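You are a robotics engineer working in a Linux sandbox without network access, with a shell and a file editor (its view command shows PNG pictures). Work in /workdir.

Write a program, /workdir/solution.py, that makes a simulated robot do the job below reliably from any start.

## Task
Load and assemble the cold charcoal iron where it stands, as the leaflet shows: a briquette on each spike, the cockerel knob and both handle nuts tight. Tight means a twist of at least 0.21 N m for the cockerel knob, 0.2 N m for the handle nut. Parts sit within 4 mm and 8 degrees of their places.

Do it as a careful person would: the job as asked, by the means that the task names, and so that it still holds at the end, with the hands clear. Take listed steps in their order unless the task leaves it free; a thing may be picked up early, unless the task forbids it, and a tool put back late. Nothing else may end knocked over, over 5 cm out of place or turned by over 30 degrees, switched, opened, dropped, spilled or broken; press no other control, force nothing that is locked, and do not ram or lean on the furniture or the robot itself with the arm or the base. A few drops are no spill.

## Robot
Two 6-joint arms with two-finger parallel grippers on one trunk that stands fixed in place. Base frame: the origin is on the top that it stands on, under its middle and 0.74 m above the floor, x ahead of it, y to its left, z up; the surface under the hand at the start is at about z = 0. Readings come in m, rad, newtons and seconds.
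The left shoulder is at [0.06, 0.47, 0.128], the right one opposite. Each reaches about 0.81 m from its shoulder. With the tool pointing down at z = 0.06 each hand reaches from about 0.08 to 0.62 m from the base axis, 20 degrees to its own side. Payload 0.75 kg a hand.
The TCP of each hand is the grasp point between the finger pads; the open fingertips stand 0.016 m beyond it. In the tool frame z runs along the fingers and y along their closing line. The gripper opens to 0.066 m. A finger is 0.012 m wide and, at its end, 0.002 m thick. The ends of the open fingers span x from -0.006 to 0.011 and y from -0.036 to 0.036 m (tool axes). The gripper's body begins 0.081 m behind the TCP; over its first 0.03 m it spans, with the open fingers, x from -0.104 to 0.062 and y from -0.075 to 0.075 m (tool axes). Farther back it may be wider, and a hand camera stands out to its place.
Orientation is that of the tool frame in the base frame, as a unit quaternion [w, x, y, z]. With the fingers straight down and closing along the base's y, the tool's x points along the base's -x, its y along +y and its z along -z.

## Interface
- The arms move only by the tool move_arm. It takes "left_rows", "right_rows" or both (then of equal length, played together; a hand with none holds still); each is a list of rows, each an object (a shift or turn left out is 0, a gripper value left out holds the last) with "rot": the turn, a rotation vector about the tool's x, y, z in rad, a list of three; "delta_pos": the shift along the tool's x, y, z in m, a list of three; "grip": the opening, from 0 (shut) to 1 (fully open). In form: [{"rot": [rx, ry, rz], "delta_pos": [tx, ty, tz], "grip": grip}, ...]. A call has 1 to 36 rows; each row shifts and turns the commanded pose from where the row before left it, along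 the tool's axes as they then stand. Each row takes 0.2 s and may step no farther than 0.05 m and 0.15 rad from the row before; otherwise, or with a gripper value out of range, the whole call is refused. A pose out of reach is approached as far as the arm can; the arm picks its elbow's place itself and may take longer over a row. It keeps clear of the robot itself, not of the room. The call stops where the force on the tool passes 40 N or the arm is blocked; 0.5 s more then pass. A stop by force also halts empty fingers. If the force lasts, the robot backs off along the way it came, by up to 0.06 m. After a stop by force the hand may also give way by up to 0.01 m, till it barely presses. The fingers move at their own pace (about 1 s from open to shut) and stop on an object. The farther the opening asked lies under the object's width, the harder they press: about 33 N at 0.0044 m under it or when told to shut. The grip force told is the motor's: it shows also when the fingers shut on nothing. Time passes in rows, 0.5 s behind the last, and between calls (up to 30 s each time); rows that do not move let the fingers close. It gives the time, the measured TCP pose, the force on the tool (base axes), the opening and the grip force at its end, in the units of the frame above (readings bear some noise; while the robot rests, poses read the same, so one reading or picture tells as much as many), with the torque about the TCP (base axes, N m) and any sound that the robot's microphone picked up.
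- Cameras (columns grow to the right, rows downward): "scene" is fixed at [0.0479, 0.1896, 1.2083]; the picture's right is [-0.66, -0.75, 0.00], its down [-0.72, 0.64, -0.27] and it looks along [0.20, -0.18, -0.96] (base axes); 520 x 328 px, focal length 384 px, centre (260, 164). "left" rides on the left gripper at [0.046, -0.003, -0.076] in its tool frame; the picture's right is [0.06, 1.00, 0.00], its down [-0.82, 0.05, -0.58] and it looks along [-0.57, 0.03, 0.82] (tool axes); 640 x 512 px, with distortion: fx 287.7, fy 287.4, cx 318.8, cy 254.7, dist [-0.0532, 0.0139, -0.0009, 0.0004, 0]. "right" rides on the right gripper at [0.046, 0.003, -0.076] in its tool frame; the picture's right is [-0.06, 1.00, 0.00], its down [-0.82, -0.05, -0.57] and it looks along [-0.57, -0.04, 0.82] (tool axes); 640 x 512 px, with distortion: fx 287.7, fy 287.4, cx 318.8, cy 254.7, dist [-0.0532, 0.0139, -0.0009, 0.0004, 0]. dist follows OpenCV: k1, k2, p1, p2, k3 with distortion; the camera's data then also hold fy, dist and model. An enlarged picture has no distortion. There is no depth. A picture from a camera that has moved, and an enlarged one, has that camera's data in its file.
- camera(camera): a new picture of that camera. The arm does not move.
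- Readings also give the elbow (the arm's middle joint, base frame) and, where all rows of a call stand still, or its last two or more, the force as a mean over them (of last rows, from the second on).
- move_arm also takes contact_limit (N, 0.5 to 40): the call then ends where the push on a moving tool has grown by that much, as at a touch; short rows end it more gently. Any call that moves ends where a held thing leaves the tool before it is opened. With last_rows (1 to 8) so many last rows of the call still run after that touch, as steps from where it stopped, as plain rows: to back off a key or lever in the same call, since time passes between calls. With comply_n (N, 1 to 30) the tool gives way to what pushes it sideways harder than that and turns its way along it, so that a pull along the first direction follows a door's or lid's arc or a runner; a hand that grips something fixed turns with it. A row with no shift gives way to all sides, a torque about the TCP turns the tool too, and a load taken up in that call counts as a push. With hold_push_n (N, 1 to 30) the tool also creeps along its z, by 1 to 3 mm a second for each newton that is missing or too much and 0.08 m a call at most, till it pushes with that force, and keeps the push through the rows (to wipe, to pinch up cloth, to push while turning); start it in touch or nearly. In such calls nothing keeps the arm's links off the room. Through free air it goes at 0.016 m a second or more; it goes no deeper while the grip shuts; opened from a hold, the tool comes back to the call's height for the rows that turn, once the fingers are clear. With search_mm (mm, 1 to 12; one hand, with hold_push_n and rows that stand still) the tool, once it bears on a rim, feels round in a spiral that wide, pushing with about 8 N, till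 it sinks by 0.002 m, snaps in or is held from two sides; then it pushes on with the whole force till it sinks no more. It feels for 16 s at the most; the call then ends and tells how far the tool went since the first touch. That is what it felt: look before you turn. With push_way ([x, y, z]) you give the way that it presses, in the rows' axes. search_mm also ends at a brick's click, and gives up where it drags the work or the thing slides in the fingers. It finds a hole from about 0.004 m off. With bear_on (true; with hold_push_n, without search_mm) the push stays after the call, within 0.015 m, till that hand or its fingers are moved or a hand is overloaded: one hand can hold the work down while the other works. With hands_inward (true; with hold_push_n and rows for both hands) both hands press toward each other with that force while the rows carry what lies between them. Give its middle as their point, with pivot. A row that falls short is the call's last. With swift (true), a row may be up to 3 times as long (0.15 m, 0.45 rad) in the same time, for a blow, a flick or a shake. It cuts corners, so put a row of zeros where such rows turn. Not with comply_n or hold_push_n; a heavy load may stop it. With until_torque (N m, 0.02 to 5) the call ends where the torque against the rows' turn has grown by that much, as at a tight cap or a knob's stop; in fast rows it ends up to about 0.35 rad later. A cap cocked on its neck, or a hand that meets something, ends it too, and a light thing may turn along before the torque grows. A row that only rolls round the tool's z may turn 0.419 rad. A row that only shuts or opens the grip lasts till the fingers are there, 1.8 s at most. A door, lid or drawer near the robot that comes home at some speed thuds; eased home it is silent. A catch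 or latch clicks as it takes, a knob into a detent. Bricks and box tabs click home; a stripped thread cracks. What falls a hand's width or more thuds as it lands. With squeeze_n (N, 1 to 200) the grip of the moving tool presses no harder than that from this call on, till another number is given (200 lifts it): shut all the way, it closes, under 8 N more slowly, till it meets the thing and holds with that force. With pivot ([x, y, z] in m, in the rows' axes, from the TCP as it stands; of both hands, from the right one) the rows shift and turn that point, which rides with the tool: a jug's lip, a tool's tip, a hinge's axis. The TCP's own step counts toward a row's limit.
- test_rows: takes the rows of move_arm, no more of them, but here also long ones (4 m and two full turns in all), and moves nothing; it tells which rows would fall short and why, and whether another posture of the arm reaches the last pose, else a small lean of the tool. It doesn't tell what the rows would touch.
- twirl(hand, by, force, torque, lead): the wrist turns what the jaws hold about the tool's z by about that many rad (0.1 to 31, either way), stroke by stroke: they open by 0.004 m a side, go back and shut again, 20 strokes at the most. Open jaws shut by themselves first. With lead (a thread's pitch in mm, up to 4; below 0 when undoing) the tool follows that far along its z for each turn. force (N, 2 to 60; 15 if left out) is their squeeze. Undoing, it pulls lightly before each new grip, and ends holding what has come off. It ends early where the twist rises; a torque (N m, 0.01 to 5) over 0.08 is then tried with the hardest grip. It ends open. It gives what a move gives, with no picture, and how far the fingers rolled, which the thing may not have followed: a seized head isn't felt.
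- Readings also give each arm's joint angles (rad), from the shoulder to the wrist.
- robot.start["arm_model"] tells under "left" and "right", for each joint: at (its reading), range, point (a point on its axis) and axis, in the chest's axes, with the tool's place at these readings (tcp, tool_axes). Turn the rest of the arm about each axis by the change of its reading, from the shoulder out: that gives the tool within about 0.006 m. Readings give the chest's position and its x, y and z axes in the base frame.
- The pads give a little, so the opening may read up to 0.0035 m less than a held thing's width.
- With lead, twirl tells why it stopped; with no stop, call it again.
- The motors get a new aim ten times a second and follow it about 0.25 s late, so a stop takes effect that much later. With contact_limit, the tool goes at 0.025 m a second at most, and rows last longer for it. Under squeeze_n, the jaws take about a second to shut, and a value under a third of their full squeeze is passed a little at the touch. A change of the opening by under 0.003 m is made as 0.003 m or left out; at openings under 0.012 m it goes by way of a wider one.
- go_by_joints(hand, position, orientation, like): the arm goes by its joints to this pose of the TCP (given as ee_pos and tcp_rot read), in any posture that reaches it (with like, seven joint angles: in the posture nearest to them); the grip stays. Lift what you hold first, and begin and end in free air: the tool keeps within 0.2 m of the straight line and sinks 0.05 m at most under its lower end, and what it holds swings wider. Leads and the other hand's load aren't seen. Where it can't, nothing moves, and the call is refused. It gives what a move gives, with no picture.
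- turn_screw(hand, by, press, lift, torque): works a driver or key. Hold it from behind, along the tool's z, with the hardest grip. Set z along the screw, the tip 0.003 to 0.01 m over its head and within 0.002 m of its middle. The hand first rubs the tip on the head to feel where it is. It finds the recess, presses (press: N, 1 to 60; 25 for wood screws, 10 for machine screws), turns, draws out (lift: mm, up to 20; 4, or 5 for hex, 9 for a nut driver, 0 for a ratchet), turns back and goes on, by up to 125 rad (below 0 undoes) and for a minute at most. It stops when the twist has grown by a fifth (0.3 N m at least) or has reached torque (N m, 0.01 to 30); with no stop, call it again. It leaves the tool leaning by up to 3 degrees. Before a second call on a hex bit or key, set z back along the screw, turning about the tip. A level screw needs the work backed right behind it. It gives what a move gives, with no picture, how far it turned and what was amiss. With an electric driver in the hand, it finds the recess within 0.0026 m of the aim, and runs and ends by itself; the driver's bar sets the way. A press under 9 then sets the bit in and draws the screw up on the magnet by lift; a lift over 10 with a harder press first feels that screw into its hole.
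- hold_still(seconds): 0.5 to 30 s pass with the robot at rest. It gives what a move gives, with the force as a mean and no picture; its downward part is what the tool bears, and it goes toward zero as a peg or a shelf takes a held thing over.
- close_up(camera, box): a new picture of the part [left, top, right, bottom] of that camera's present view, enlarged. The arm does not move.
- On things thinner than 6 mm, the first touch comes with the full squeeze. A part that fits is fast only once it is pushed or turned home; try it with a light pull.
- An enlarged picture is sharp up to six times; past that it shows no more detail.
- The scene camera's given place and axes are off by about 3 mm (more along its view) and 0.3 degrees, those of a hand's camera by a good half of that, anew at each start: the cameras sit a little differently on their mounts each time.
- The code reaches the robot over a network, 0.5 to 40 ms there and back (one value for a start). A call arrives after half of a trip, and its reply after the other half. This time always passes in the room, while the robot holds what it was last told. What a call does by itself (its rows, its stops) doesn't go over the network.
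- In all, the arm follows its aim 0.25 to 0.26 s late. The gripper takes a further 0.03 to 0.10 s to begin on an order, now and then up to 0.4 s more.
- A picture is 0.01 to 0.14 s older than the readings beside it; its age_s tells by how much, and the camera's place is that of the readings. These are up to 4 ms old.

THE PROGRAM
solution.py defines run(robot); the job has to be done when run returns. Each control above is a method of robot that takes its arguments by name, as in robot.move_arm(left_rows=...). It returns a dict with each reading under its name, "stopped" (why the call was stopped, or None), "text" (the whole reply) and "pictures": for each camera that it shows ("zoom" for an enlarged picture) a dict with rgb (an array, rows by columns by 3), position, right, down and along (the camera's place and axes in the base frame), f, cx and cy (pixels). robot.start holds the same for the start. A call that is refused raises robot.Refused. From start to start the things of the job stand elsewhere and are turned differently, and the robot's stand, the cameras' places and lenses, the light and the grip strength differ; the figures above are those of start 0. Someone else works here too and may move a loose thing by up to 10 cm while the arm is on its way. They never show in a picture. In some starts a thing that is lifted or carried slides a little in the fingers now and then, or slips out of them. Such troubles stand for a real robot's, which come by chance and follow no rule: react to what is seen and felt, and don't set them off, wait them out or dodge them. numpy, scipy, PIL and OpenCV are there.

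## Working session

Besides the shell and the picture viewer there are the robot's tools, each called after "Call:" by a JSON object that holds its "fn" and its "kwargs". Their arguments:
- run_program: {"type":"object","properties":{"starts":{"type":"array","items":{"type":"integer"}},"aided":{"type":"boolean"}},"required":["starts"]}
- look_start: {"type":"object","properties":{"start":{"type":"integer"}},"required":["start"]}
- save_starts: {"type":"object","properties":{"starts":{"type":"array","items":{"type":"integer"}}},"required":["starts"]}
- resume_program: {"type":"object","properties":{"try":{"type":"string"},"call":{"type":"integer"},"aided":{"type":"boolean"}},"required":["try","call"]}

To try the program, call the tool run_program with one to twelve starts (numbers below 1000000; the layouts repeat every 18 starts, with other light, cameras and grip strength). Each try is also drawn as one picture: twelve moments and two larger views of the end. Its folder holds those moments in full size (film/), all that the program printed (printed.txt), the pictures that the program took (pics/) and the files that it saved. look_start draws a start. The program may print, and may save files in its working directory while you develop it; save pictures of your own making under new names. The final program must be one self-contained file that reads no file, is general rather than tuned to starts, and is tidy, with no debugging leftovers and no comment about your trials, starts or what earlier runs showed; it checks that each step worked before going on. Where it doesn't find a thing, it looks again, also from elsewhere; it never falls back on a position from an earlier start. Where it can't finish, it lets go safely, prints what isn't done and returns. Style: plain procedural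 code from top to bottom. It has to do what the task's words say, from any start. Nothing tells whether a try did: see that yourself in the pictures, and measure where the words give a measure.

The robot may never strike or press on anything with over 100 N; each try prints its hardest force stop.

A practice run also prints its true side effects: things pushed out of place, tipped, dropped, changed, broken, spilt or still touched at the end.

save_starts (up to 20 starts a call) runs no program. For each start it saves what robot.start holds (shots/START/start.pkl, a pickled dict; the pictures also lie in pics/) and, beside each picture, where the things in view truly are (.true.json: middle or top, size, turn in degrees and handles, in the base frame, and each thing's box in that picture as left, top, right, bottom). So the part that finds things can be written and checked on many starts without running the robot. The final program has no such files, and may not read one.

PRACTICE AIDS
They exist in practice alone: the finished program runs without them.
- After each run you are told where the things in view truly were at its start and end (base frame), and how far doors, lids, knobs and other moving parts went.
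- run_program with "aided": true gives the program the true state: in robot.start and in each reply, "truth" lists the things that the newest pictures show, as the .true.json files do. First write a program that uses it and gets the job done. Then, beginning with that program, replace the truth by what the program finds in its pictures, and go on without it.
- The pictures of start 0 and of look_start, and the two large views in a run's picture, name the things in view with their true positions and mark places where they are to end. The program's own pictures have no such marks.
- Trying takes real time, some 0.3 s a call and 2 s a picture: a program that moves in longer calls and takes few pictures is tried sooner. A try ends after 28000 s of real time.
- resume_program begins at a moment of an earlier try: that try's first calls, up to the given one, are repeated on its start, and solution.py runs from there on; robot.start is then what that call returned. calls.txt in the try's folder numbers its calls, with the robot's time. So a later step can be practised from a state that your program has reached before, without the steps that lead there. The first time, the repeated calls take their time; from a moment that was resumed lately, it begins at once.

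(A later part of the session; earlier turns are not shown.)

```bash
cd /workdir && mkdir -p bak10 && cp solution.py bak10/solution_042.py && cp -r src bak10/ && sed -n 1,420p solution.py
```

```text
"""Load and assemble the charcoal iron: grate, briquettes, lid, knob, posts, handle, nuts."""
import math
from types import SimpleNamespace as Record

import cv2
import numpy as np
from scipy import linalg
from scipy.spatial import ConvexHull
from scipy.spatial.transform import Rotation

MM = 0.001
DEG = np.pi / 180
EX, EY, EZ = np.eye(3)
ORIGIN = np.eye(4)
HANDS = ("right", "left")
S = Record()  # all that the program knows during one run


class Trouble(Exception):
    """A step did not go as planned."""


# ---------------------------------------------------------------- poses

def turn(vector):
    """The rotation matrix of a rotation vector."""
    return cv2.Rodrigues(np.array(vector, float))[0]


def turn_of(matrix):
    """The rotation vector of a rotation matrix."""
    return Rotation.from_matrix(matrix[:3, :3]).as_rotvec()


def pose(place=(0, 0, 0), rotation=np.eye(3)):
    result = ORIGIN.copy()
    result[:3, :3], result[:3, 3] = rotation, place
    return result


def spin(axis, angle):
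    return pose(rotation=turn(axis * angle))


def inverse(frame):
    return pose(-frame[:3, :3].T @ frame[:3, 3], frame[:3, :3].T)


def carry(frame, points):
    return points @ frame[:3, :3].T + frame[:3, 3]


def nudged(frame, change):
    """The pose shifted by change[:3] and turned about its own origin by change[3:]."""
    return pose(frame[:3, 3] + change[:3], turn(change[3:]) @ frame[:3, :3])


def change_to(start, end):
    return np.r_[end[:3, 3] - start[:3, 3], turn_of(end[:3, :3] @ start[:3, :3].T)]


def shifted(frame, shift):
    return pose(frame[:3, 3] + shift, frame[:3, :3])


def levelled(frame, height):
    return pose(np.r_[frame[:2, 3], height], turn(EZ * np.arctan2(frame[1, 0], frame[0, 0])))


def norm(vectors):
    return np.sqrt(np.square(vectors).sum(-1))


def unit(vectors):
    return vectors / (norm(vectors)[..., None] + 1e-12)


def angle_between(one, other):
    return np.arccos(np.clip(unit(one) @ unit(other), -1, 1))


def spread(shift, rotation):
    """The covariance of a pose from its deviations in mm and degrees."""
    return np.diag(np.r_[np.ones(3) * shift * MM, np.ones(3) * rotation * DEG] ** 2)


def tool_pose(place, yaw=0.0, pitch=0.0, roll=0.0):
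    """Fingers down; a pitch above 0 swings them towards the hand camera's side."""
    return pose(place, turn(EZ * yaw) @ np.diag([-1.0, 1, -1]) @ turn(EY * pitch) @ turn(EX * roll))


# ---------------------------------------------------------------- shapes (their measures are in mm)

SMOOTH, SHARP, DARK_INSIDE = range(3)  # kinds of edges


def prism(outline, low, high):
    return np.array([(x, y, z) for x, y in outline for z in (low, high)], float)


def block(xs, ys, zs):
    return prism([(x, y) for x in xs for y in ys], *zs)


def circle(radius, centre=(0, 0), corners=24):
    angles = 2 * np.pi * (np.arange(corners) + 0.5) / corners
    return np.c_[np.cos(angles), np.sin(angles)] * radius * 2 / (1 + np.cos(np.pi / corners)) + centre


def turned(profile, centre=(0, 0), corners=24):
    """A convex turned piece from its (radius, height) pairs."""
    return np.vstack([np.c_[circle(radius, centre, corners), np.full(corners, z)] for radius, z in profile])


def edge_samples(start, end, normal, other_normal, kind, spacing):
    """Rows of: point, direction, the normals of both faces, length, kind."""
    count = max(1, round(norm(end - start) / spacing))
    points = start + np.outer((np.arange(count) + 0.5) / count, end - start)
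    rest = np.r_[unit(end - start), normal, other_normal, norm(end - start) / count * MM, kind]
    return np.c_[points * MM, np.tile(rest, (count, 1))]


def hull_edges(points, spacing):
    hull, rows = ConvexHull(points), []
    normals = hull.equations[:, :3]
    for face, corners in enumerate(hull.simplices):
        for corner, other in enumerate(hull.neighbors[face]):
            flatness = normals[face] @ normals[other]
            if other > face and flatness < 1 - 1e-7:
                start, end = points[np.delete(corners, corner)]
                kind = SHARP if flatness < 0.77 else SMOOTH
                rows.append(edge_samples(start, end, normals[face], normals[other], kind, spacing))
    return np.vstack(rows)


def rim(outline, height, facing=1, kind=DARK_INSIDE):
    """The edge of an opening in a level face; the outline runs anticlockwise."""
    points = np.c_[outline, np.full(len(outline), height)][::facing]
    return np.vstack([edge_samples(start, end, EZ * facing, EZ * facing, kind, 2.5)
                      for start, end in zip(points, np.roll(points, -1, axis=0))])


def convex(points):
    """A convex piece as the planes of its faces, more planes that bound its sharp corners, and a ball around it."""
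    planes = ConvexHull(points).equations
    planes = planes[np.unique(planes[:, :3].round(4), axis=0, return_index=True)[1]]
    normals = np.vstack([np.c_[unit(circle(1, corners=12)), np.zeros(12)], EZ, -EZ])
    bounds = np.vstack([planes] + [np.c_[normals, -(points @ normals.T).max(0)]] * (len(planes) < 16))
    middle = (points.min(0) + points.max(0)) / 2
    return Record(planes=planes * [1, 1, 1, MM], bounds=bounds * [1, 1, 1, MM], middle=middle * MM,
                  radius=norm(points - middle).max() * MM, corners=points * MM)


def depth_outside(piece, points):
    return (points @ piece.bounds[:, :3].T + piece.bounds[:, 3]).max(-1)


def make_shape(name, colour, solids, rims=(), pieces=None, spacing=1.5):
    """The solids and rims give the edges; the pieces (by default the solids) hide and block things."""
    hulls, edges = [convex(points) for points in solids], list(rims)
    for points, hull in zip(solids, hulls):
        samples = hull_edges(points, spacing)
        for other in hulls:
            samples = samples if other is hull else samples[depth_outside(other, samples[:, :3]) > 0.05 * MM]
        edges.append(samples)
    corners, edges = np.vstack(solids) * MM, np.vstack(edges)
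    skin = np.vstack([corners, edges[:, :3]])
    return Record(name=name, colour=colour, pieces=[convex(points) for points in pieces] if pieces else hulls,
                  corners=corners, radius=norm(corners).max(), edges=edges,
                  middle=(corners.max(0) + corners.min(0)) / 2, half_size=np.ptp(corners, axis=0) / 2,
                  skin=skin[np.unique((skin / (2 * spacing * MM)).round(), axis=0, return_index=True)[1]])


def sole(heel, half_width, nose, nose_half_width):
    """An outline like the iron's. In all of its parts x runs from the lid's knob towards the tip."""
    along = np.linspace(0, 1, 11)
    side = np.c_[np.r_[heel, 25 + (nose - 25) * along],
                 np.r_[half_width, half_width - (half_width - nose_half_width) * along ** 2]]
    return np.vstack([side * [1, -1], side[::-1]])


def pin(centre, radius, low, high, chamfer=1.3):
    return turned([(radius, low), (radius, high - chamfer), (radius - 0.9 * chamfer, high)], centre, 16)


OUTLINE = sole(-95, 54, 132, 3)
RIM_HEIGHT, FLOOR_HEIGHT, GRATE_TOP, LID_TOP, BOARD_HEIGHT = 66, 12, 9, 3, 8
PINS, STUD, RODS = [(-87, -30), (-87, 30)], (108, 0), [(-58, 0), (58, 0)]
SPIKES, GRATE_KNOB = [(x, y) for x in (-53.5, -11.5, 30.5) for y in (-23, 23)], (9.5, 0)


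def body_shape():
    cavity = sole(-79, 48.9, 95, 27)
    pins = [pin(centre, 3.5, RIM_HEIGHT, 77) for centre in PINS] + [pin(STUD, 2.95, RIM_HEIGHT, 81)]
    walls = [prism([OUTLINE[k - 1], OUTLINE[k], cavity[k - 1], cavity[k]], 0, RIM_HEIGHT) for k in range(len(cavity))]
    shape = make_shape("body", "brass", [prism(OUTLINE, 0, RIM_HEIGHT)] + pins, [rim(cavity, RIM_HEIGHT)],
                       walls + pins + [prism(OUTLINE, 0, FLOOR_HEIGHT)], 3)
    shape.edges = shape.edges[shape.edges[:, 2] > 4 * MM]
    return shape


def grate_shape():
    plate = prism(sole(-77.5, 47.1, 81.5, 32.5), 6, GRATE_TOP)
    spikes = [pin(centre, 3, GRATE_TOP, 28, 2) for centre in SPIKES]
    knob = [turned([(4, GRATE_TOP), (4, 33)], GRATE_KNOB), turned([(4, 33), (7, 34), (7, 48.6), (5.7, 50)], GRATE_KNOB)]
    holes = [(x, y) for x in (-68.5, -32.5, 9.5) for y in (-34, -12, 12, 34)] + [(51.5, -12), (51.5, 12)]
    return make_shape("grate", "black", [plate, turned([(2, 0), (2, 6)], corners=4)] + spikes + knob,
                      [rim(circle(4.4, centre, 12), GRATE_TOP, kind=SHARP) for centre in holes], spacing=2.5)


def lid_shape():
    rods = [pin(centre, 4, LID_TOP, 95) for centre in RODS]
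    holes = [circle(4.5, centre) for centre in PINS] + [circle(4.1, STUD)]
    return make_shape("lid", "brass", [prism(OUTLINE, 0, LID_TOP), turned([(10, 9), (10, 21), (8, 23)])] + rods,
                      [rim(hole, LID_TOP, kind=SHARP) for hole in holes], spacing=3)


def briquette_shape():
    corners = [(14.2 * np.sin(k * 60 * DEG), 14.2 * np.cos(k * 60 * DEG)) for k in range(6)]
    holes = [rim(circle(4.5), 21 * up, up) for up in (1, -1)]
    return make_shape("briquette", "black", [prism(corners, -21, 21)], holes)


def post_shape():
    flanges = [turned([(11, 27.5 * up), (11, 24 * up), (10.6, 23.1 * up), (7.5, 20.5 * up)]) for up in (1, -1)]
    shaft = [turned([(7.5, -20.5), (7.5, 20.5)]), turned([(7.5, -7.4), (8.4, -4.4), (8.4, 4.4), (7.5, 7.4)])]
    return make_shape("post", "brass", flanges + shaft, [rim(circle(5.5), 27.5 * up, up, SHARP) for up in (1, -1)])


def handle_shape():
    ends = [block((44 * way, 72 * way), (-13, 13), (-10, 10)) for way in (1, -1)]
    grip = turned([(11.6, -44), (13.5, -25), (13.9, 0), (13.5, 25), (11.6, 44)])[:, ::-1] * [1, 1, 0.72]
    return make_shape("handle", "wood", ends + [grip],
                      [rim(circle(5, centre), 10 * up, up) for centre in RODS for up in (1, -1)], spacing=2)


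def nut_shape():
    return make_shape("nut", "brass", [turned([(13.05, -2.4), (13.05, 7.2), (12.45, 8)]), turned([(9, -8), (9, -2.4)])],
                      [rim(circle(4.55), 8), rim(circle(5.3), -8, -1), rim(circle(12.3), -2.4, -1, SHARP)])


def knob_shape():
    base = turned([(12.2, -8), (12.9, -7), (12.9, 7.8), (11.4, 9.4)])
    outlines = [[(-3.6, 9.4), (3.7, 9.4), (2.6, 13.5), (-2.4, 13.5)],
                [(-2.4, 13.5), (2.6, 13.5), (9.2, 17.9), (10.7, 23.8), (-3.5, 23.8), (-12.6, 21.7), (-8.8, 16.2)],
                [(-12.6, 21.7), (-3.5, 23.8), (-6, 30.8), (-11, 33.9), (-13.8, 30)],
                [(3.3, 23.8), (10.7, 23.8), (11.2, 30), (11, 35.7), (6.8, 35.7)],
                [(11.2, 29.8), (14.1, 30.7), (11.1, 33)]]
    cockerel = [prism(outline, -2.6, 2.6)[:, [0, 2, 1]] for outline in outlines]
    return make_shape("knob", "brass", [base] + cockerel, [rim(circle(4.3), -8, -1, SHARP)])


def finger_shape():
    blade = np.vstack([block((-5.5, 7.5), (0, 2), (16, 16)), block((-31, 24), (3, 22), (-50, -50))])
    return make_shape("finger", None, [blade, block((-31, 28), (3, 30), (-81, -50))])


def palm_shape():
    camera = prism([(63, -64), (29, -88), (42, -107), (76, -83)], -22, 22)[:, [0, 2, 1]]
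    blocks = [block((-32, 40), (-75, 75), (-111, -81)), block((-104, -32), (-28, 28), (-140, -81)),
              block((-35, 35), (-45, 45), (-235, -111))]
    return make_shape("palm", None, blocks + [camera], spacing=4)


def board_shape():
    pegs = [pin(centre, 3.5, 0, 14) for centre in ((5, 95), (65, 95))]
    return make_shape("board", None, [block((-380, 380), (-150, 150), (-BOARD_HEIGHT, 0))] + pegs, spacing=5)


def leaflet_shape():
    return make_shape("leaflet", None, [prism([(0, 0), (193, 0), (96, 265)], -210, 210)[:, [2, 0, 1]]], spacing=5)


def tray_shape():
    corners = [turned([(25, 60), (12, 0)], (x, y), 12) for x in (-84, 84) for y in (-120, 120)]
    return make_shape("tray", None, [np.vstack(corners)], spacing=5)


def trunk_shape():
    mast = [turned([(55, 0), (55, 700)], corners=12)]
    feet = [turned(profile, (60, y), 8) for y in (-470, 470)
            for profile in ([(106, 0), (106, 8)], [(68, 0), (68, 170)])]
    return make_shape("trunk", None, mast + feet, spacing=8)


BODY, GRATE, LID, BRIQUETTE = body_shape(), grate_shape(), lid_shape(), briquette_shape()
POST, HANDLE, NUT, KNOB = post_shape(), handle_shape(), nut_shape(), knob_shape()
FINGER, PALM, TRUNK = finger_shape(), palm_shape(), trunk_shape()
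BOARD, LEAFLET, TRAY = board_shape(), leaflet_shape(), tray_shape()


def thing(shape, frame):
    return Record(shape=shape, frame=frame)


def fingers(tool, width):
    return [thing(FINGER, tool @ np.diag([1.0, way, 1, 1]) @ pose(EY * width / 2)) for way in (1, -1)]


def gap(movers, others, enough=40 * MM):
    """The least distance between two lists of things (a little under the true one, at most enough)."""
    places = np.array([other.frame[:3, 3] for other in others]).reshape(-1, 3)
    radii = np.array([other.shape.radius for other in others])
    for mover in movers:
        for index in np.flatnonzero(norm(places - mover.frame[:3, 3]) < mover.shape.radius + radii + enough):
            for one, two in ((mover, others[index]), (others[index], mover)):
                points = carry(inverse(two.frame) @ one.frame, one.shape.skin)
                points = points[(np.abs(points - two.shape.middle) < two.shape.half_size + max(enough, 0)).all(1)]
                for piece in two.shape.pieces if len(points) else ():
                    enough = min(enough, depth_outside(piece, points).min())
        enough = min(enough, lowest(mover))
    return enough


def lowest(item):
    return (item.shape.corners @ item.frame[2, :3]).min() + item.frame[2, 3]


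# ---------------------------------------------------------------- the arms

SIDE = {"right": 1, "left": -1}
UPPER_ARM, UPPER_ARM_LEAN, FOREARM, WRIST_TO_TCP = 0.30585, 0.19595, 0.3, 0.2
JOINT_LOW = np.array([-1.5, -1.6, 0.42, -2.6, 0.3, -2.95])
JOINT_HIGH = np.array([1.9, 1.17, 2.9, 2.6, 2.14, 2.95])
FULL_OPENING = 0.066


def shoulder(hand):
    return np.array([0.06, -0.47 * SIDE[hand], 0.128])


def forward(hand, joints):
    """The tool's pose at these joint angles, for an arm without errors."""
    side = SIDE[hand]
    heading, lean, pitch = turn(EZ * side * joints[0]), joints[1] + UPPER_ARM_LEAN, joints[1] + joints[2]
    wrist = heading @ [UPPER_ARM * np.sin(lean) + FOREARM * np.sin(pitch), 0,
                       UPPER_ARM * np.cos(lean) + FOREARM * np.cos(pitch)]
    axes = heading @ turn(EY * pitch) @ turn(EZ * side * joints[3]) @ turn(EY * joints[4]) @ turn(EZ * side * joints[5])
    return pose(shoulder(hand) + wrist + WRIST_TO_TCP * axes[:, 2], axes)


def backward(hand, tool):
    """The joint angles for a tool pose (elbow up), for an arm without errors."""
    side = SIDE[hand]
    wrist = tool[:3, 3] - WRIST_TO_TCP * tool[:3, 2] - shoulder(hand)
    heading, reach = math.atan2(wrist[1], wrist[0]), math.hypot(*wrist)
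    elbow = math.acos(min((reach ** 2 - UPPER_ARM ** 2 - FOREARM ** 2) / (2 * UPPER_ARM * FOREARM), 1))
    lean = math.acos(wrist[2] / reach) - math.atan2(FOREARM * math.sin(elbow), UPPER_ARM + FOREARM * math.cos(elbow))
    rest = (turn(EZ * heading) @ turn(EY * (lean + elbow))).T @ tool[:3, :3]
    return np.array([side * heading, lean - UPPER_ARM_LEAN, elbow + UPPER_ARM_LEAN,
                     side * math.atan2(rest[1, 2], rest[0, 2]), math.atan2(math.hypot(*rest[:2, 2]), rest[2, 2]),
                     side * math.atan2(rest[2, 1], -rest[2, 0])])


def true_tool(hand, joints, errors=None):
    """Where the tool truly is at these joint readings. The errors are joint offsets, then those
    of the arm's seat, then those of the camera's mount."""
    errors = S.arm[hand].errors if errors is None else errors
    return nudged(pose(shoulder(hand)), errors[6:12]) @ pose(-shoulder(hand)) @ forward(hand, joints + errors[:6])


def joints_for(hand, tool):
    """The joint readings at which the tool truly has this pose."""
    errors = S.arm[hand].errors
    back = turn(-errors[9:12])
    return backward(hand, pose(shoulder(hand) - back @ (shoulder(hand) + errors[6:9]), back) @ tool) - errors[:6]


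def in_range(joints):
    return bool(np.all(joints > JOINT_LOW) and np.all(joints < JOINT_HIGH))


def tool_now(hand):
    return true_tool(hand, S.arm[hand].joints)


def slack(joints):
    """How far the aim of each joint lies from where it rests: the middle (sag) and the half
    width (friction) of that band."""
    elbow_load = 3.67 * np.sin(joints[1] + joints[2]) + 0.7 * np.sin(joints[1] + joints[2] + joints[4])
    load = 5.8 * np.sin(joints[1] + UPPER_ARM_LEAN) + elbow_load
    return (np.array([0, -4.8 * (load - 3.1), -2.5 * elbow_load, 0, 0, 0]) * MM,
            np.array([2.1, 3.5 + 1.5 * abs(load), 6.3, 2.3, 2.8, 2.3]) * MM)


def read_pose(reply, hand):
    return pose(reply[hand + "_ee_pos"], Rotation.from_quat(np.roll(reply[hand + "_tcp_rot"], -1)).as_matrix())


def read_joints(reply, hand):
    """The joint angles, refined by the finer reading of the tool's place."""
    joints = np.delete(reply[hand + "_joint angles"], 2)
    place = forward(hand, joints)[:3, 3]
    slopes = np.array([forward(hand, joints + 1e-5 * axis)[:3, 3] - place for axis in np.eye(6)]) / 1e-5
    return joints + slopes @ np.linalg.solve(slopes.T @ slopes + 0.02 * np.eye(3), reply[hand + "_ee_pos"] - place)


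def take_reading(hand, reply, aim=None, touching=False):
    """Note a reply. Without an aim the robot has chosen its own, near where the tool is."""
    arm = S.arm[hand]
    arm.joints, arm.width = read_joints(reply, hand), reply[hand + "_width"]
    sag, friction = slack(arm.joints)
    if aim is None:
        arm.lead, arm.push = np.zeros(6), np.zeros(6)
    else:
        arm.lead = aim - arm.joints - sag if touching else np.clip(aim - arm.joints - sag, -friction, friction)
    return reply


def follow(hand, path, touching=False, grip=None, rest=0, relaxed=False, **options):
    """Drive through a list of joint readings, one row each. The aim of a joint is led by its friction
    while it is to move, so that the joint itself keeps to the path. Relaxed, the other joints cease to press."""
    arm = S.arm[hand]
    joints, lead, rows = arm.joints, arm.push if relaxed else arm.lead, []
    last = forward(hand, joints + slack(joints)[0] + arm.lead)
    for target in path:
        sag, friction = slack(target)
        moving = np.abs(target - joints) > 1e-9
        lead = np.clip(lead + np.where(moving, 4 * (target - joints), -arm.push), -friction, friction)
        joints, aim, arm.push = target, target + sag + lead, lead * moving
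```

Call:
{"fn": "run_program", "kwargs": {"starts": [124,125,126,127,128,129,130,131,132,133,134,135]}}

```text
start 124: the program ran to its end; ended at 1422 s after 897 calls; force stops 0; side effects: none; picture: runs/042_start124/film.png
truly, at the start (base frame, m): fire grate middle [0.274, 0.258, 0.033], turned 91.0 degrees; charcoal briquette middle [0.156, -0.225, 0.021], turned 81.0 degrees; charcoal briquette middle [0.165, -0.293, 0.012], turned 89.0 degrees; charcoal briquette middle [0.215, -0.387, 0.029], turned 139.0 degrees; charcoal briquette middle [0.487, -0.39, 0.029], turned -133.0 degrees; charcoal briquette middle [0.253, -0.31, 0.029], turned 155.0 degrees; charcoal briquette middle [0.321, -0.381, 0.029], turned -104.0 degrees; iron lid middle [0.422, 0.177, 0.056], turned -90.0 degrees; handle post middle [0.412, -0.198, 0.036], turned -74.0 degrees; handle post middle [0.5, -0.178, 0.036], turned 85.0 degrees; wooden handle middle [0.399, -0.377, 0.018], turned 87.0 degrees; cockerel knob middle [0.507, -0.129, 0.018], turned 176.0 degrees; handle nut middle [0.474, -0.264, 0.016], turned -71.0 degrees; handle nut middle [0.477, -0.327, 0.016], turned 158.0 degrees; teal t-shirt middle [0.389, 0.459, 0.036], its own corners (two of the hem, then the upper outer ends) [[0.385, 0.538, 0.005], [0.393, 0.466, 0.005], [0.291, 0.41, 0.005], [0.466, 0.514, 0.005]], the middle of its top edge [0.366, 0.375, 0.009], 21% lying open; washing tray middle [0.38, 0.462, 0.03], turned -90.0 degrees
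truly, at the end (base frame, m): fire grate middle [0.321, -0.044, 0.045], turned -91.0 degrees; iron lid middle [0.323, -0.061, 0.122], turned -91.0 degrees; handle post middle [0.324, 0.016, 0.104], turned -84.0 degrees; handle post middle [0.322, -0.101, 0.104], turned 88.0 degrees; wooden handle middle [0.323, -0.043, 0.142], turned 89.0 degrees; cockerel knob middle [0.32, -0.15, 0.099], turned -88.0 degrees; handle nut middle [0.324, 0.016, 0.16], turned -129.0 degrees; handle nut middle [0.322, -0.1, 0.16], turned 115.0 degrees; teal t-shirt middle [0.389, 0.459, 0.036], its own corners (two of the hem, then the upper outer ends) [[0.385, 0.538, 0.005], [0.393, 0.466, 0.005], [0.291, 0.41, 0.005], [0.466, 0.514, 0.005]], the middle of its top edge [0.366, 0.375, 0.009], 21% lying open; washing tray middle [0.38, 0.462, 0.03], turned -90.0 degrees
grate: the grate is not where it was
Not done: cockerel knob
cockerel knob: tightened with 0.32 N m
rear nut: tightened with 0.30 N m
front nut: tightened with 0.32 N m

start 125: the program ran to its end; ended at 1456 s after 903 calls; force stops 0; side effects: none; picture: runs/042_start125/film.png
truly, at the start (base frame, m): fire grate middle [0.226, 0.219, 0.033], turned -124.0 degrees; charcoal briquette middle [0.133, -0.211, 0.021], turned 41.0 degrees; charcoal briquette middle [0.235, -0.397, 0.029], turned 141.0 degrees; charcoal briquette middle [0.26, -0.288, 0.029], turned 67.0 degrees; charcoal briquette middle [0.303, -0.239, 0.029], turned -2.0 degrees; charcoal briquette middle [0.321, -0.395, 0.029], turned -136.0 degrees; charcoal briquette middle [0.337, -0.336, 0.029], turned 83.0 degrees; iron lid middle [0.422, 0.177, 0.056], turned -90.0 degrees; handle post middle [0.436, -0.147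, 0.036], turned -137.0 degrees; handle post middle [0.441, -0.198, 0.036], turned -59.0 degrees; wooden handle middle [0.385, -0.285, 0.018], turned -90.0 degrees; cockerel knob middle [0.493, -0.128, 0.018], turned -7.0 degrees; handle nut middle [0.433, -0.266, 0.016], turned 118.0 degrees; handle nut middle [0.489, -0.392, 0.016], turned 80.0 degrees; teal t-shirt middle [0.389, 0.459, 0.036], its own corners (two of the hem, then the upper outer ends) [[0.385, 0.538, 0.005], [0.393, 0.466, 0.005], [0.291, 0.41, 0.005], [0.466, 0.514, 0.005]], the middle of its top edge [0.366, 0.375, 0.009], 21% lying open; washing tray middle [0.38, 0.462, 0.03], turned -90.0 degrees
truly, at the end (base frame, m): fire grate middle [0.324, -0.045, 0.045], turned -90.0 degrees; iron lid middle [0.323, -0.061, 0.122], turned -91.0 degrees; handle post middle [0.324, 0.015, 0.104], turned -105.0 degrees; handle post middle [0.323, -0.1, 0.104], turned -43.0 degrees; wooden handle middle [0.322, -0.043, 0.142], turned -91.0 degrees; cockerel knob middle [0.322, -0.15, 0.099], turned -147.0 degrees; handle nut middle [0.324, 0.016, 0.16], turned 46.0 degrees; handle nut middle [0.323, -0.1, 0.16], turned 32.0 degrees; teal t-shirt middle [0.389, 0.459, 0.036], its own corners (two of the hem, then the upper outer ends) [[0.385, 0.538, 0.005], [0.393, 0.466, 0.005], [0.291, 0.41, 0.005], [0.466, 0.514, 0.005]], the middle of its top edge [0.366, 0.375, 0.009], 21% lying open; washing tray middle [0.38, 0.462, 0.03], turned -90.0 degrees
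grate: stopped in row 10 (left hand): the held thing left the tool; the commanded pose is now the measured one
cockerel knob: stopped in row 3 (right hand): the held thing left the tool; the commanded pose is now the measured one
The iron is loaded and assembled.
cockerel knob: tightened with 0.32 N m
rear nut: tightened with 0.30 N m
front nut: tightened with 0.31 N m

start 126: the program ran to its end; ended at 1478 s after 868 calls; force stops 0; side effects: none; picture: runs/042_start126/film.png
truly, at the start (base frame, m): fire grate middle [0.255, 0.219, 0.033], turned 61.0 degrees; charcoal briquette middle [0.25, -0.225, 0.029], turned -90.0 degrees; charcoal briquette middle [0.211, -0.377, 0.029], turned -133.0 degrees; charcoal briquette middle [0.128, -0.284, 0.021], turned -117.0 degrees; charcoal briquette middle [0.31, -0.225, 0.029], turned -90.0 degrees; charcoal briquette middle [0.298, -0.336, 0.029], turned -107.0 degrees; charcoal briquette middle [0.182, -0.267, 0.012], turned 52.0 degrees; iron lid middle [0.422, 0.177, 0.056], turned -90.0 degrees; handle post middle [0.5, -0.042, 0.036], turned -136.0 degrees; handle post middle [0.409, -0.045, 0.036], turned -70.0 degrees; wooden handle middle [0.515, -0.385, 0.017], turned -25.0 degrees; cockerel knob middle [0.447, -0.095, 0.018], turned 104.0 degrees; handle nut middle [0.435, -0.202, 0.016], turned -15.0 degrees; handle nut middle [0.382, -0.303, 0.016], turned -136.0 degrees; teal t-shirt middle [0.389, 0.459, 0.036], its own corners (two of the hem, then the upper outer ends) [[0.385, 0.538, 0.005], [0.393, 0.466, 0.005], [0.291, 0.41, 0.005], [0.466, 0.514, 0.005]], the middle of its top edge [0.366, 0.375, 0.009], 21% lying open; washing tray middle [0.38, 0.462, 0.03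], turned -90.0 degrees
truly, at the end (base frame, m): fire grate middle [0.323, -0.045, 0.045], turned -92.0 degrees; iron lid middle [0.321, -0.058, 0.122], turned -91.0 degrees; handle post middle [0.32, -0.098, 0.104], turned -136.0 degrees; handle post middle [0.323, 0.018, 0.104], turned -168.0 degrees; wooden handle middle [0.321, -0.041, 0.142], turned 89.0 degrees; cockerel knob middle [0.321, -0.149, 0.099], turned -96.0 degrees; handle nut middle [0.323, 0.018, 0.16], turned -110.0 degrees; handle nut middle [0.321, -0.098, 0.16], turned 142.0 degrees; teal t-shirt middle [0.389, 0.459, 0.036], its own corners (two of the hem, then the upper outer ends) [[0.385, 0.538, 0.005], [0.393, 0.466, 0.005], [0.291, 0.41, 0.005], [0.466, 0.514, 0.005]], the middle of its top edge [0.366, 0.375, 0.009], 21% lying open; washing tray middle [0.38, 0.462, 0.03], turned -90.0 degrees; leaflet middle [0.443, 0.832, 0.453], turned -90.0 degrees
The iron is loaded and assembled.
cockerel knob: tightened with 0.31 N m
rear nut: tightened with 0.30 N m
front nut: tightened with 0.30 N m

start 127: the program ran to its end; ended at 1421 s after 891 calls; force stops 0; side effects: none; picture: runs/042_start127/film.png
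truly, at the start (base frame, m): fire grate middle [0.24, 0.187, 0.033], turned -107.0 degrees; charcoal briquette middle [0.25, -0.225, 0.029], turned -90.0 degrees; charcoal briquette middle [0.146, -0.295, 0.021], turned 136.0 degrees; charcoal briquette middle [0.22, -0.331, 0.029], turned -7.0 degrees; charcoal briquette middle [0.31, -0.225, 0.029], turned -90.0 degrees; charcoal briquette middle [0.314, -0.394, 0.029], turned 105.0 degrees; charcoal briquette middle [0.263, -0.39, 0.029], turned -35.0 degrees; iron lid middle [0.432, 0.211, 0.056], turned -90.0 degrees; handle post middle [0.495, -0.11, 0.036], turned -65.0 degrees; handle post middle [0.449, -0.247, 0.036], turned -105.0 degrees; wooden handle middle [0.372, -0.341, 0.018], turned 92.0 degrees; cockerel knob middle [0.488, -0.008, 0.018], turned -114.0 degrees; handle nut middle [0.467, -0.159, 0.016], turned -93.0 degrees; handle nut middle [0.475, -0.389, 0.016], turned 77.0 degrees; teal t-shirt middle [0.389, 0.459, 0.036], its own corners (two of the hem, then the upper outer ends) [[0.385, 0.538, 0.005], [0.393, 0.466, 0.005], [0.291, 0.41, 0.005], [0.466, 0.514, 0.005]], the middle of its top edge [0.366, 0.375, 0.009], 21% lying open; washing tray middle [0.38, 0.462, 0.03], turned -90.0 degrees
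truly, at the end (base frame, m): iron lid middle [0.322, -0.059, 0.122], turned -91.0 degrees; handle post middle [0.322, -0.099, 0.104], turned -58.0 degrees; handle post middle [0.323, 0.017, 0.104], turned -80.0 degrees; wooden handle middle [0.322, -0.04, 0.142], turned 89.0 degrees; cockerel knob middle [0.321, -0.148, 0.099], turned 61.0 degrees; handle nut middle [0.323, 0.017, 0.16], turned -81.0 degrees; handle nut middle [0.321, -0.099, 0.16], turned 76.0 degrees; teal t-shirt middle [0.389, 0.459, 0.036], its own corners (two of the hem, then the upper outer ends) [[0.385, 0.538, 0.005], [0.393, 0.466, 0.005], [0.291, 0.41, 0.005], [0.466, 0.514, 0.005]], the middle of its top edge [0.366, 0.375, 0.009], 21% lying open; washing tray middle [0.38, 0.462, 0.03], turned -90.0 degrees
briquette 5: stopped in row 3 (right hand): the held thing left the tool; the commanded pose is now the measured one
briquette 6: stopped in row 3 (right hand): the held thing left the tool; the commanded pose is now the measured one
The iron is loaded and assembled.
cockerel knob: tightened with 0.32 N m
rear nut: tightened with 0.32 N m
front nut: tightened with 0.32 N m

start 128: the program ran to its end; ended at 1479 s after 927 calls; force stops 0; side effects: none; picture: runs/042_start128/film.png
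truly, at the start (base frame, m): fire grate middle [0.22, 0.224, 0.032], turned 46.0 degrees; charcoal briquette middle [0.165, -0.24, 0.012], turned 70.0 degrees; charcoal briquette middle [0.314, -0.366, 0.029], turned -170.0 degrees; charcoal briquette middle [0.146, -0.32, 0.021], turned -160.0 degrees; charcoal briquette middle [0.346, -0.416, 0.029], turned -99.0 degrees; charcoal briquette middle [0.256, -0.4, 0.029], turned 85.0 degrees; charcoal briquette middle [0.232, -0.327, 0.029], turned -11.0 degrees; iron lid middle [0.422, 0.177, 0.056], turned -90.0 degrees; handle post middle [0.407, -0.028, 0.036], turned -32.0 degrees; handle post middle [0.496, -0.171, 0.036], turned 29.0 degrees; wooden handle middle [0.385, -0.285, 0.018], turned -90.0 degrees; cockerel knob middle [0.495, -0.004, 0.018], turned -90.0 degrees; handle nut middle [0.429, -0.157, 0.016], turned -53.0 degrees; handle nut middle [0.439, -0.383, 0.016], turned -60.0 degrees; charcoal iron body middle [0.325, -0.058, 0.049], turned -90.0 degrees; beige work board middle [0.36, -0.05, 0.011], turned -90.0 degrees
truly, at the end (base frame, m): fire grate middle [0.325, -0.044, 0.045], turned -91.0 degrees; charcoal briquette middle [0.349, -0.029, 0.05], turned 149.0 degrees; charcoal briquette middle [0.35, 0.011, 0.05], turned 149.0 degrees; iron lid middle [0.325, -0.059, 0.122], turned -91.0 degrees; handle post middle [0.324, -0.099, 0.104], turned 8.0 degrees; handle post middle [0.325, 0.018, 0.104], turned 46.0 degrees; wooden handle middle [0.325, -0.042, 0.142], turned -91.0 degrees; cockerel knob middle [0.323, -0.148, 0.099], turned -129.0 degrees; handle nut middle [0.326, 0.017, 0.16], turned -67.0 degrees; handle nut middle [0.325, -0.099, 0.16], turned -142.0 degrees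; teal t-shirt middle [0.389, 0.459, 0.036], its own corners (two of the hem, then the upper outer ends) [[0.385, 0.538, 0.005], [0.393, 0.466, 0.005], [0.291, 0.41, 0.005], [0.466, 0.514, 0.005]], the middle of its top edge [0.366, 0.375, 0.009], 21% lying open; washing tray middle [0.38, 0.462, 0.03], turned -90.0 degrees
The iron is loaded and assembled.
cockerel knob: tightened with 0.32 N m
rear nut: tightened with 0.30 N m
front nut: tightened with 0.32 N m

start 129: the program ran to its end; ended at 1569 s after 945 calls; force stops 0; side effects: none; picture: runs/042_start129/film.png
truly, at the start (base frame, m): fire grate middle [0.206, 0.246, 0.033], turned -121.0 degrees; charcoal briquette middle [0.169, -0.208, 0.029], turned -4.0 degrees; charcoal briquette middle [0.24, -0.344, 0.029], turned -113.0 degrees; charcoal briquette middle [0.089, -0.349, 0.021], turned -12.0 degrees; charcoal briquette middle [0.26, -0.175, 0.029], turned -90.0 degrees; charcoal briquette middle [0.222, -0.293, 0.029], turned -128.0 degrees; charcoal briquette middle [0.059, -0.255, 0.021], turned 171.0 degrees; iron lid middle [0.372, 0.227, 0.056], turned -90.0 degrees; handle post middle [0.367, -0.076, 0.036], turned 155.0 degrees; handle post middle [0.395, 0.007, 0.036], turned -25.0 degrees; wooden handle middle [0.412, -0.35, 0.018], turned -18.0 degrees; cockerel knob middle [0.452, -0.048, 0.018], turned 170.0 degrees; handle nut middle [0.454, -0.146, 0.016], turned -132.0 degrees; handle nut middle [0.454, -0.281, 0.016], turned 105.0 degrees; charcoal iron body middle [0.275, -0.009, 0.049], turned -90.0 degrees; beige work board middle [0.31, 0.0, 0.011], turned -90.0 degrees
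truly, at the end (base frame, m): fire grate middle [0.273, 0.008, 0.045], turned -91.0 degrees; iron lid middle [0.273, -0.008, 0.122], turned -91.0 degrees; handle post middle [0.274, 0.068, 0.104], turned -163.0 degrees; handle post middle [0.272, -0.047, 0.104], turned -16.0 degrees; wooden handle middle [0.273, 0.011, 0.142], turned 89.0 degrees; cockerel knob middle [0.272, -0.098, 0.099], turned -67.0 degrees; handle nut middle [0.272, -0.047, 0.16], turned 11.0 degrees; handle nut middle [0.274, 0.069, 0.16], turned -94.0 degrees; teal t-shirt middle [0.339, 0.509, 0.036], its own corners (two of the hem, then the upper outer ends) [[0.335, 0.588, 0.005], [0.343, 0.516, 0.005], [0.241, 0.46, 0.005], [0.416, 0.564, 0.005]], the middle of its top edge [0.316, 0.425, 0.009], 21% lying open; washing tray middle [0.33, 0.512, 0.03], turned -90.0 degrees
rear nut: stopped in row 3 (right hand): the held thing left the tool; the commanded pose is now the measured one
The iron is loaded and assembled.
cockerel knob: tightened with 0.33 N m
rear nut: tightened with 0.31 N m
front nut: tightened with 0.33 N m

start 130: the program ran to its end; ended at 1452 s after 873 calls; force stops 0; side effects: none; picture: runs/042_start130/film.png
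truly, at the start (base frame, m): fire grate middle [0.231, 0.204, 0.033], turned -124.0 degrees; charcoal briquette middle [0.158, -0.231, 0.021], turned -101.0 degrees; charcoal briquette middle [0.184, -0.381, 0.012], turned 88.0 degrees; charcoal briquette middle [0.256, -0.288, 0.029], turned 47.0 degrees; charcoal briquette middle [0.503, -0.28, 0.029], turned -99.0 degrees; charcoal briquette middle [0.298, -0.375, 0.029], turned -10.0 degrees; charcoal briquette middle [0.116, -0.288, 0.021], turned 104.0 degrees; iron lid middle [0.422, 0.177, 0.056], turned -90.0 degrees; handle post middle [0.504, -0.05, 0.036], turned -42.0 degrees; handle post middle [0.458, -0.24, 0.036], turned 13.0 degrees; wooden handle middle [0.421, -0.382, 0.018], turned 38.0 degrees; cockerel knob middle [0.514, 0.08, 0.015], turned 98.0 degrees; handle nut middle [0.44, -0.171, 0.016], turned -102.0 degrees; handle nut middle [0.318, -0.427, 0.016], turned 109.0 degrees; teal t-shirt middle [0.389, 0.459, 0.036], its own corners (two of the hem, then the upper outer ends) [[0.385, 0.538, 0.005], [0.393, 0.466, 0.005], [0.291, 0.41, 0.005], [0.466, 0.514, 0.005]], the middle of its top edge [0.366, 0.375, 0.009], 21% lying open; washing tray middle [0.38, 0.462, 0.03], turned -90.0 degrees
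truly, at the end (base frame, m): iron lid middle [0.321, -0.061, 0.122], turned -91.0 degrees; handle post middle [0.321, -0.1, 0.104], turned -20.0 degrees; handle post middle [0.323, 0.016, 0.104], turned 65.0 degrees; wooden handle middle [0.322, -0.042, 0.142], turned 88.0 degrees; cockerel knob middle [0.32, -0.149, 0.099], turned -138.0 degrees; handle nut middle [0.323, 0.016, 0.16], turned 86.0 degrees; handle nut middle [0.321, -0.1, 0.16], turned 144.0 degrees; teal t-shirt middle [0.389, 0.459, 0.036], its own corners (two of the hem, then the upper outer ends) [[0.385, 0.538, 0.005], [0.393, 0.466, 0.005], [0.291, 0.41, 0.005], [0.466, 0.514, 0.005]], the middle of its top edge [0.366, 0.375, 0.009], 21% lying open; washing tray middle [0.38, 0.462, 0.03], turned -90.0 degrees; leaflet middle [0.443, 0.832, 0.453], turned -90.0 degrees
The iron is loaded and assembled.
cockerel knob: tightened with 0.34 N m
rear nut: tightened with 0.32 N m
front nut: tightened with 0.30 N m

start 131: the program ran to its end; ended at 1375 s after 861 calls; force stops 0; side effects: none; picture: runs/042_start131/film.png
truly, at the start (base frame, m): fire grate middle [0.249, 0.206, 0.033], turned -36.0 degrees; charcoal briquette middle [0.278, -0.417, 0.029], turned 79.0 degrees; charcoal briquette middle [0.333, -0.403, 0.029], turned -86.0 degrees; charcoal briquette middle [0.277, -0.358, 0.029], turned 148.0 degrees; charcoal briquette middle [0.49, -0.39, 0.029], turned 5.0 degrees; charcoal briquette middle [0.29, -0.277, 0.029], turned 35.0 degrees; charcoal briquette middle [0.219, -0.295, 0.029], turned -126.0 degrees; iron lid middle [0.422, 0.177, 0.056], turned -90.0 degrees; handle post middle [0.413, -0.127, 0.036], turned 57.0 degrees; handle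 post middle [0.407, -0.062, 0.036], turned -37.0 degrees; wooden handle middle [0.385, -0.285, 0.018], turned -90.0 degrees; cockerel knob middle [0.463, -0.157, 0.018], turned -88.0 degrees; handle nut middle [0.488, -0.104, 0.016], turned -122.0 degrees; handle nut middle [0.432, -0.414, 0.016], turned -16.0 degrees; charcoal iron body middle [0.325, -0.058, 0.049], turned -90.0 degrees; beige work board middle [0.36, -0.05, 0.011], turned -90.0 degrees
truly, at the end (base frame, m): fire grate middle [0.325, -0.043, 0.045], turned -91.0 degrees; charcoal briquette middle [0.302, 0.013, 0.05], turned 29.0 degrees; iron lid middle [0.323, -0.058, 0.122], turned -91.0 degrees; handle post middle [0.323, 0.018, 0.104], turned 23.0 degrees; handle post middle [0.323, -0.097, 0.104], turned 33.0 degrees; wooden handle middle [0.322, -0.04, 0.142], turned -91.0 degrees; cockerel knob middle [0.322, -0.148, 0.099], turned -105.0 degrees; handle nut middle [0.323, 0.019, 0.16], turned -113.0 degrees; handle nut middle [0.322, -0.097, 0.16], turned -79.0 degrees; teal t-shirt middle [0.389, 0.459, 0.036], its own corners (two of the hem, then the upper outer ends) [[0.385, 0.538, 0.005], [0.393, 0.466, 0.005], [0.291, 0.41, 0.005], [0.466, 0.514, 0.005]], the middle of its top edge [0.366, 0.375, 0.009], 21% lying open; washing tray middle [0.38, 0.462, 0.03], turned -90.0 degrees
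briquette 2: stopped in row 3 (right hand): the held thing left the tool; the commanded pose is now the measured one
The iron is loaded and assembled.
cockerel knob: tightened with 0.29 N m
rear nut: tightened with 0.32 N m
front nut: tightened with 0.31 N m

start 132: the program ran to its end; ended at 1498 s after 956 calls; force stops 0; side effects: none; picture: runs/042_start132/film.png
truly, at the start (base frame, m): fire grate middle [0.295, 0.226, 0.033], turned 93.0 degrees; charcoal briquette middle [0.25, -0.225, 0.029], turned -90.0 degrees; charcoal briquette middle [0.25, -0.283, 0.029], turned -90.0 degrees; charcoal briquette middle [0.309, -0.365, 0.029], turned -3.0 degrees; charcoal briquette middle [0.31, -0.225, 0.029], turned -90.0 degrees; charcoal briquette middle [0.253, -0.401, 0.029], turned 34.0 degrees; charcoal briquette middle [0.166, -0.333, 0.021], turned 173.0 degrees; iron lid middle [0.422, 0.177, 0.056], turned -90.0 degrees; handle post middle [0.408, -0.157, 0.036], turned -171.0 degrees; handle post middle [0.495, -0.185, 0.036], turned 2.0 degrees; wooden handle middle [0.402, -0.32, 0.018], turned -96.0 degrees; cockerel knob middle [0.484, -0.142, 0.018], turned -46.0 degrees; handle nut middle [0.45, 0.013, 0.016], turned -20.0 degrees; handle nut middle [0.532, -0.324, 0.013], turned 90.0 degrees; teal t-shirt middle [0.389, 0.459, 0.036], its own corners (two of the hem, then the upper outer ends) [[0.385, 0.538, 0.005], [0.393, 0.466, 0.005], [0.291, 0.41, 0.005], [0.466, 0.514, 0.005]], the middle of its top edge [0.366, 0.375, 0.009], 21% lying open; washing tray middle [0.38, 0.462, 0.03], turned -90.0 degrees
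truly, at the end (base frame, m): fire grate middle [0.323, -0.044, 0.045], turned -91.0 degrees; iron lid middle [0.323, -0.059, 0.122], turned -91.0 degrees; handle post middle [0.323, -0.099, 0.104], turned -154.0 degrees; handle post middle [0.324, 0.017, 0.104], turned 33.0 degrees; wooden handle middle [0.324, -0.04, 0.142], turned -91.0 degrees; cockerel knob middle [0.323, -0.148, 0.099], turned -116.0 degrees; handle nut middle [0.324, 0.017, 0.16], turned 172.0 degrees; handle nut middle [0.323, -0.099, 0.16], turned -88.0 degrees; teal t-shirt middle [0.389, 0.459, 0.036], its own corners (two of the hem, then the upper outer ends) [[0.385, 0.538, 0.005], [0.393, 0.466, 0.005], [0.291, 0.41, 0.005], [0.466, 0.514, 0.005]], the middle of its top edge [0.366, 0.375, 0.009], 21% lying open; washing tray middle [0.38, 0.462, 0.03], turned -90.0 degrees
The iron is loaded and assembled.
cockerel knob: tightened with 0.32 N m
rear nut: tightened with 0.29 N m
front nut: tightened with 0.29 N m

start 133: the program ran to its end; ended at 1365 s after 836 calls; force stops 0; side effects: none; picture: runs/042_start133/film.png
truly, at the start (base frame, m): fire grate middle [0.248, 0.236, 0.033], turned -64.0 degrees; charcoal briquette middle [0.245, -0.422, 0.029], turned 33.0 degrees; charcoal briquette middle [0.306, -0.352, 0.029], turned 45.0 degrees; charcoal briquette middle [0.13, -0.284, 0.021], turned -156.0 degrees; charcoal briquette middle [0.489, -0.364, 0.029], turned 127.0 degrees; charcoal briquette middle [0.281, -0.276, 0.029], turned -11.0 degrees; charcoal briquette middle [0.247, -0.349, 0.029], turned 180.0 degrees; iron lid middle [0.422, 0.177, 0.056], turned -90.0 degrees; handle post middle [0.407, -0.006, 0.036], turned 90.0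 degrees; handle post middle [0.47, -0.14, 0.036], turned -163.0 degrees; wooden handle middle [0.433, -0.278, 0.018], turned 179.0 degrees; cockerel knob middle [0.484, -0.008, 0.018], turned -10.0 degrees; handle nut middle [0.478, -0.22, 0.016], turned -73.0 degrees; handle nut middle [0.433, -0.347, 0.016], turned 79.0 degrees; teal t-shirt middle [0.389, 0.459, 0.036], its own corners (two of the hem, then the upper outer ends) [[0.385, 0.538, 0.005], [0.393, 0.466, 0.005], [0.291, 0.41, 0.005], [0.466, 0.514, 0.005]], the middle of its top edge [0.366, 0.375, 0.009], 21% lying open; washing tray middle [0.38, 0.462, 0.03], turned -90.0 degrees
truly, at the end (base frame, m): iron lid middle [0.324, -0.06, 0.122], turned -90.0 degrees; handle post middle [0.324, -0.1, 0.104], turned 31.0 degrees; handle post middle [0.324, 0.016, 0.104], turned -135.0 degrees; wooden handle middle [0.324, -0.042, 0.142], turned -91.0 degrees; cockerel knob middle [0.322, -0.148, 0.099], turned -108.0 degrees; handle nut middle [0.325, 0.017, 0.16], turned -35.0 degrees; handle nut middle [0.324, -0.099, 0.16], turned 55.0 degrees; teal t-shirt middle [0.389, 0.459, 0.036], its own corners (two of the hem, then the upper outer ends) [[0.385, 0.538, 0.005], [0.393, 0.466, 0.005], [0.291, 0.41, 0.005], [0.466, 0.514, 0.005]], the middle of its top edge [0.366, 0.375, 0.009], 21% lying open; washing tray middle [0.38, 0.462, 0.03], turned -90.0 degrees
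grate: the grate is not where it was
The iron is loaded and assembled.
cockerel knob: tightened with 0.33 N m
rear nut: tightened with 0.29 N m
front nut: tightened with 0.30 N m

start 134: the program ran to its end; ended at 1485 s after 887 calls; force stops 0; side effects: none; picture: runs/042_start134/film.png
truly, at the start (base frame, m): fire grate middle [0.231, 0.22, 0.033], turned -119.0 degrees; charcoal briquette middle [0.25, -0.225, 0.029], turned -90.0 degrees; charcoal briquette middle [0.345, -0.284, 0.029], turned 145.0 degrees; charcoal briquette middle [0.274, -0.284, 0.029], turned -158.0 degrees; charcoal briquette middle [0.418, -0.27, 0.029], turned -131.0 degrees; charcoal briquette middle [0.171, -0.338, 0.012], turned 59.0 degrees; charcoal briquette middle [0.329, -0.361, 0.029], turned -134.0 degrees; iron lid middle [0.422, 0.177, 0.056], turned -90.0 degrees; handle post middle [0.452, -0.018, 0.036], turned -27.0 degrees; handle post middle [0.393, -0.206, 0.036], turned 173.0 degrees; wooden handle middle [0.435, -0.416, 0.018], turned -81.0 degrees; cockerel knob middle [0.508, -0.031, 0.013], turned -75.0 degrees; handle nut middle [0.437, -0.167, 0.016], turned -162.0 degrees; handle nut middle [0.527, -0.31, 0.013], turned -83.0 degrees; charcoal iron body middle [0.325, -0.059, 0.049], turned -90.0 degrees; beige work board middle [0.36, -0.05, 0.011], turned -90.0 degrees
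truly, at the end (base frame, m): fire grate middle [0.325, -0.043, 0.045], turned -91.0 degrees; charcoal briquette middle [0.302, -0.07, 0.05], turned -150.0 degrees; charcoal briquette middle [0.35, 0.013, 0.05], turned 149.0 degrees; charcoal briquette middle [0.303, -0.028, 0.05], turned -150.0 degrees; iron lid middle [0.323, -0.059, 0.122], turned -91.0 degrees; handle post middle [0.324, 0.017, 0.104], turned -45.0 degrees; handle post middle [0.323, -0.098, 0.104], turned -168.0 degrees; wooden handle middle [0.323, -0.04, 0.142], turned 89.0 degrees; cockerel knob middle [0.322, -0.148, 0.099], turned -97.0 degrees; handle nut middle [0.324, 0.017, 0.16], turned 4.0 degrees; handle nut middle [0.323, -0.099, 0.16], turned -74.0 degrees; teal t-shirt middle [0.389, 0.459, 0.036], its own corners (two of the hem, then the upper outer ends) [[0.385, 0.538, 0.005], [0.393, 0.466, 0.005], [0.291, 0.41, 0.005], [0.466, 0.514, 0.005]], the middle of its top edge [0.366, 0.375, 0.009], 21% lying open; washing tray middle [0.38, 0.462, 0.03], turned -90.0 degrees
briquette 6: stopped in row 1 (right hand): the held thing left the tool; the commanded pose is now the measured one
The iron is loaded and assembled.
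cockerel knob: tightened with 0.32 N m
rear nut: tightened with 0.31 N m
front nut: tightened with 0.30 N m

start 135: the program ran to its end; ended at 1456 s after 914 calls; force stops 0; side effects: none; picture: runs/042_start135/film.png
truly, at the start (base frame, m): fire grate middle [0.28, 0.213, 0.033], turned -90.0 degrees; charcoal briquette middle [0.182, -0.274, 0.012], turned 60.0 degrees; charcoal briquette middle [0.31, -0.385, 0.029], turned 40.0 degrees; charcoal briquette middle [0.232, -0.364, 0.029], turned -163.0 degrees; charcoal briquette middle [0.31, -0.225, 0.029], turned -90.0 degrees; charcoal briquette middle [0.289, -0.281, 0.029], turned -169.0 degrees; charcoal briquette middle [0.132, -0.278, 0.021], turned 24.0 degrees; iron lid middle [0.422, 0.177, 0.056], turned -90.0 degrees; handle post middle [0.38, -0.23, 0.036], turned 80.0 degrees; handle post middle [0.436, -0.234, 0.036], turned 81.0 degrees; wooden handle middle [0.427, -0.399, 0.018], turned 136.0 degrees; cockerel knob middle [0.487, -0.016, 0.018], turned -39.0 degrees; handle nut middle [0.485, -0.255, 0.016], turned -157.0 degrees; handle nut middle [0.375, -0.286, 0.016], turned 159.0 degrees; teal t-shirt middle [0.389, 0.459, 0.036], its own corners (two of the hem, then the upper outer ends) [[0.385, 0.538, 0.005], [0.393, 0.466, 0.005], [0.291, 0.41, 0.005], [0.466, 0.514, 0.005]], the middle of its top edge [0.366, 0.375, 0.009], 21% lying open; washing tray middle [0.38, 0.462, 0.03], turned -90.0 degrees
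truly, at the end (base frame, m): fire grate middle [0.322, -0.042, 0.045], turned -91.0 degrees; iron lid middle [0.324, -0.06, 0.122], turned -91.0 degrees; handle post middle [0.325, 0.017, 0.104], turned 72.0 degrees; handle post middle [0.323, -0.099, 0.104], turned 99.0 degrees; wooden handle middle [0.324, -0.041, 0.142], turned -91.0 degrees; cockerel knob middle [0.322, -0.148, 0.099], turned 90.0 degrees; handle nut middle [0.325, 0.017, 0.16], turned 36.0 degrees; handle nut middle [0.323, -0.099, 0.16], turned 22.0 degrees; teal t-shirt middle [0.389, 0.459, 0.036], its own corners (two of the hem, then the upper outer ends) [[0.385, 0.538, 0.005], [0.393, 0.466, 0.005], [0.291, 0.41, 0.005], [0.466, 0.514, 0.005]], the middle of its top edge [0.366, 0.375, 0.009], 21% lying open; washing tray middle [0.38, 0.462, 0.03], turned -90.0 degrees
The iron is loaded and assembled.
cockerel knob: tightened with 0.31 N m
rear nut: tightened with 0.30 N m
front nut: tightened with 0.32 N m
```

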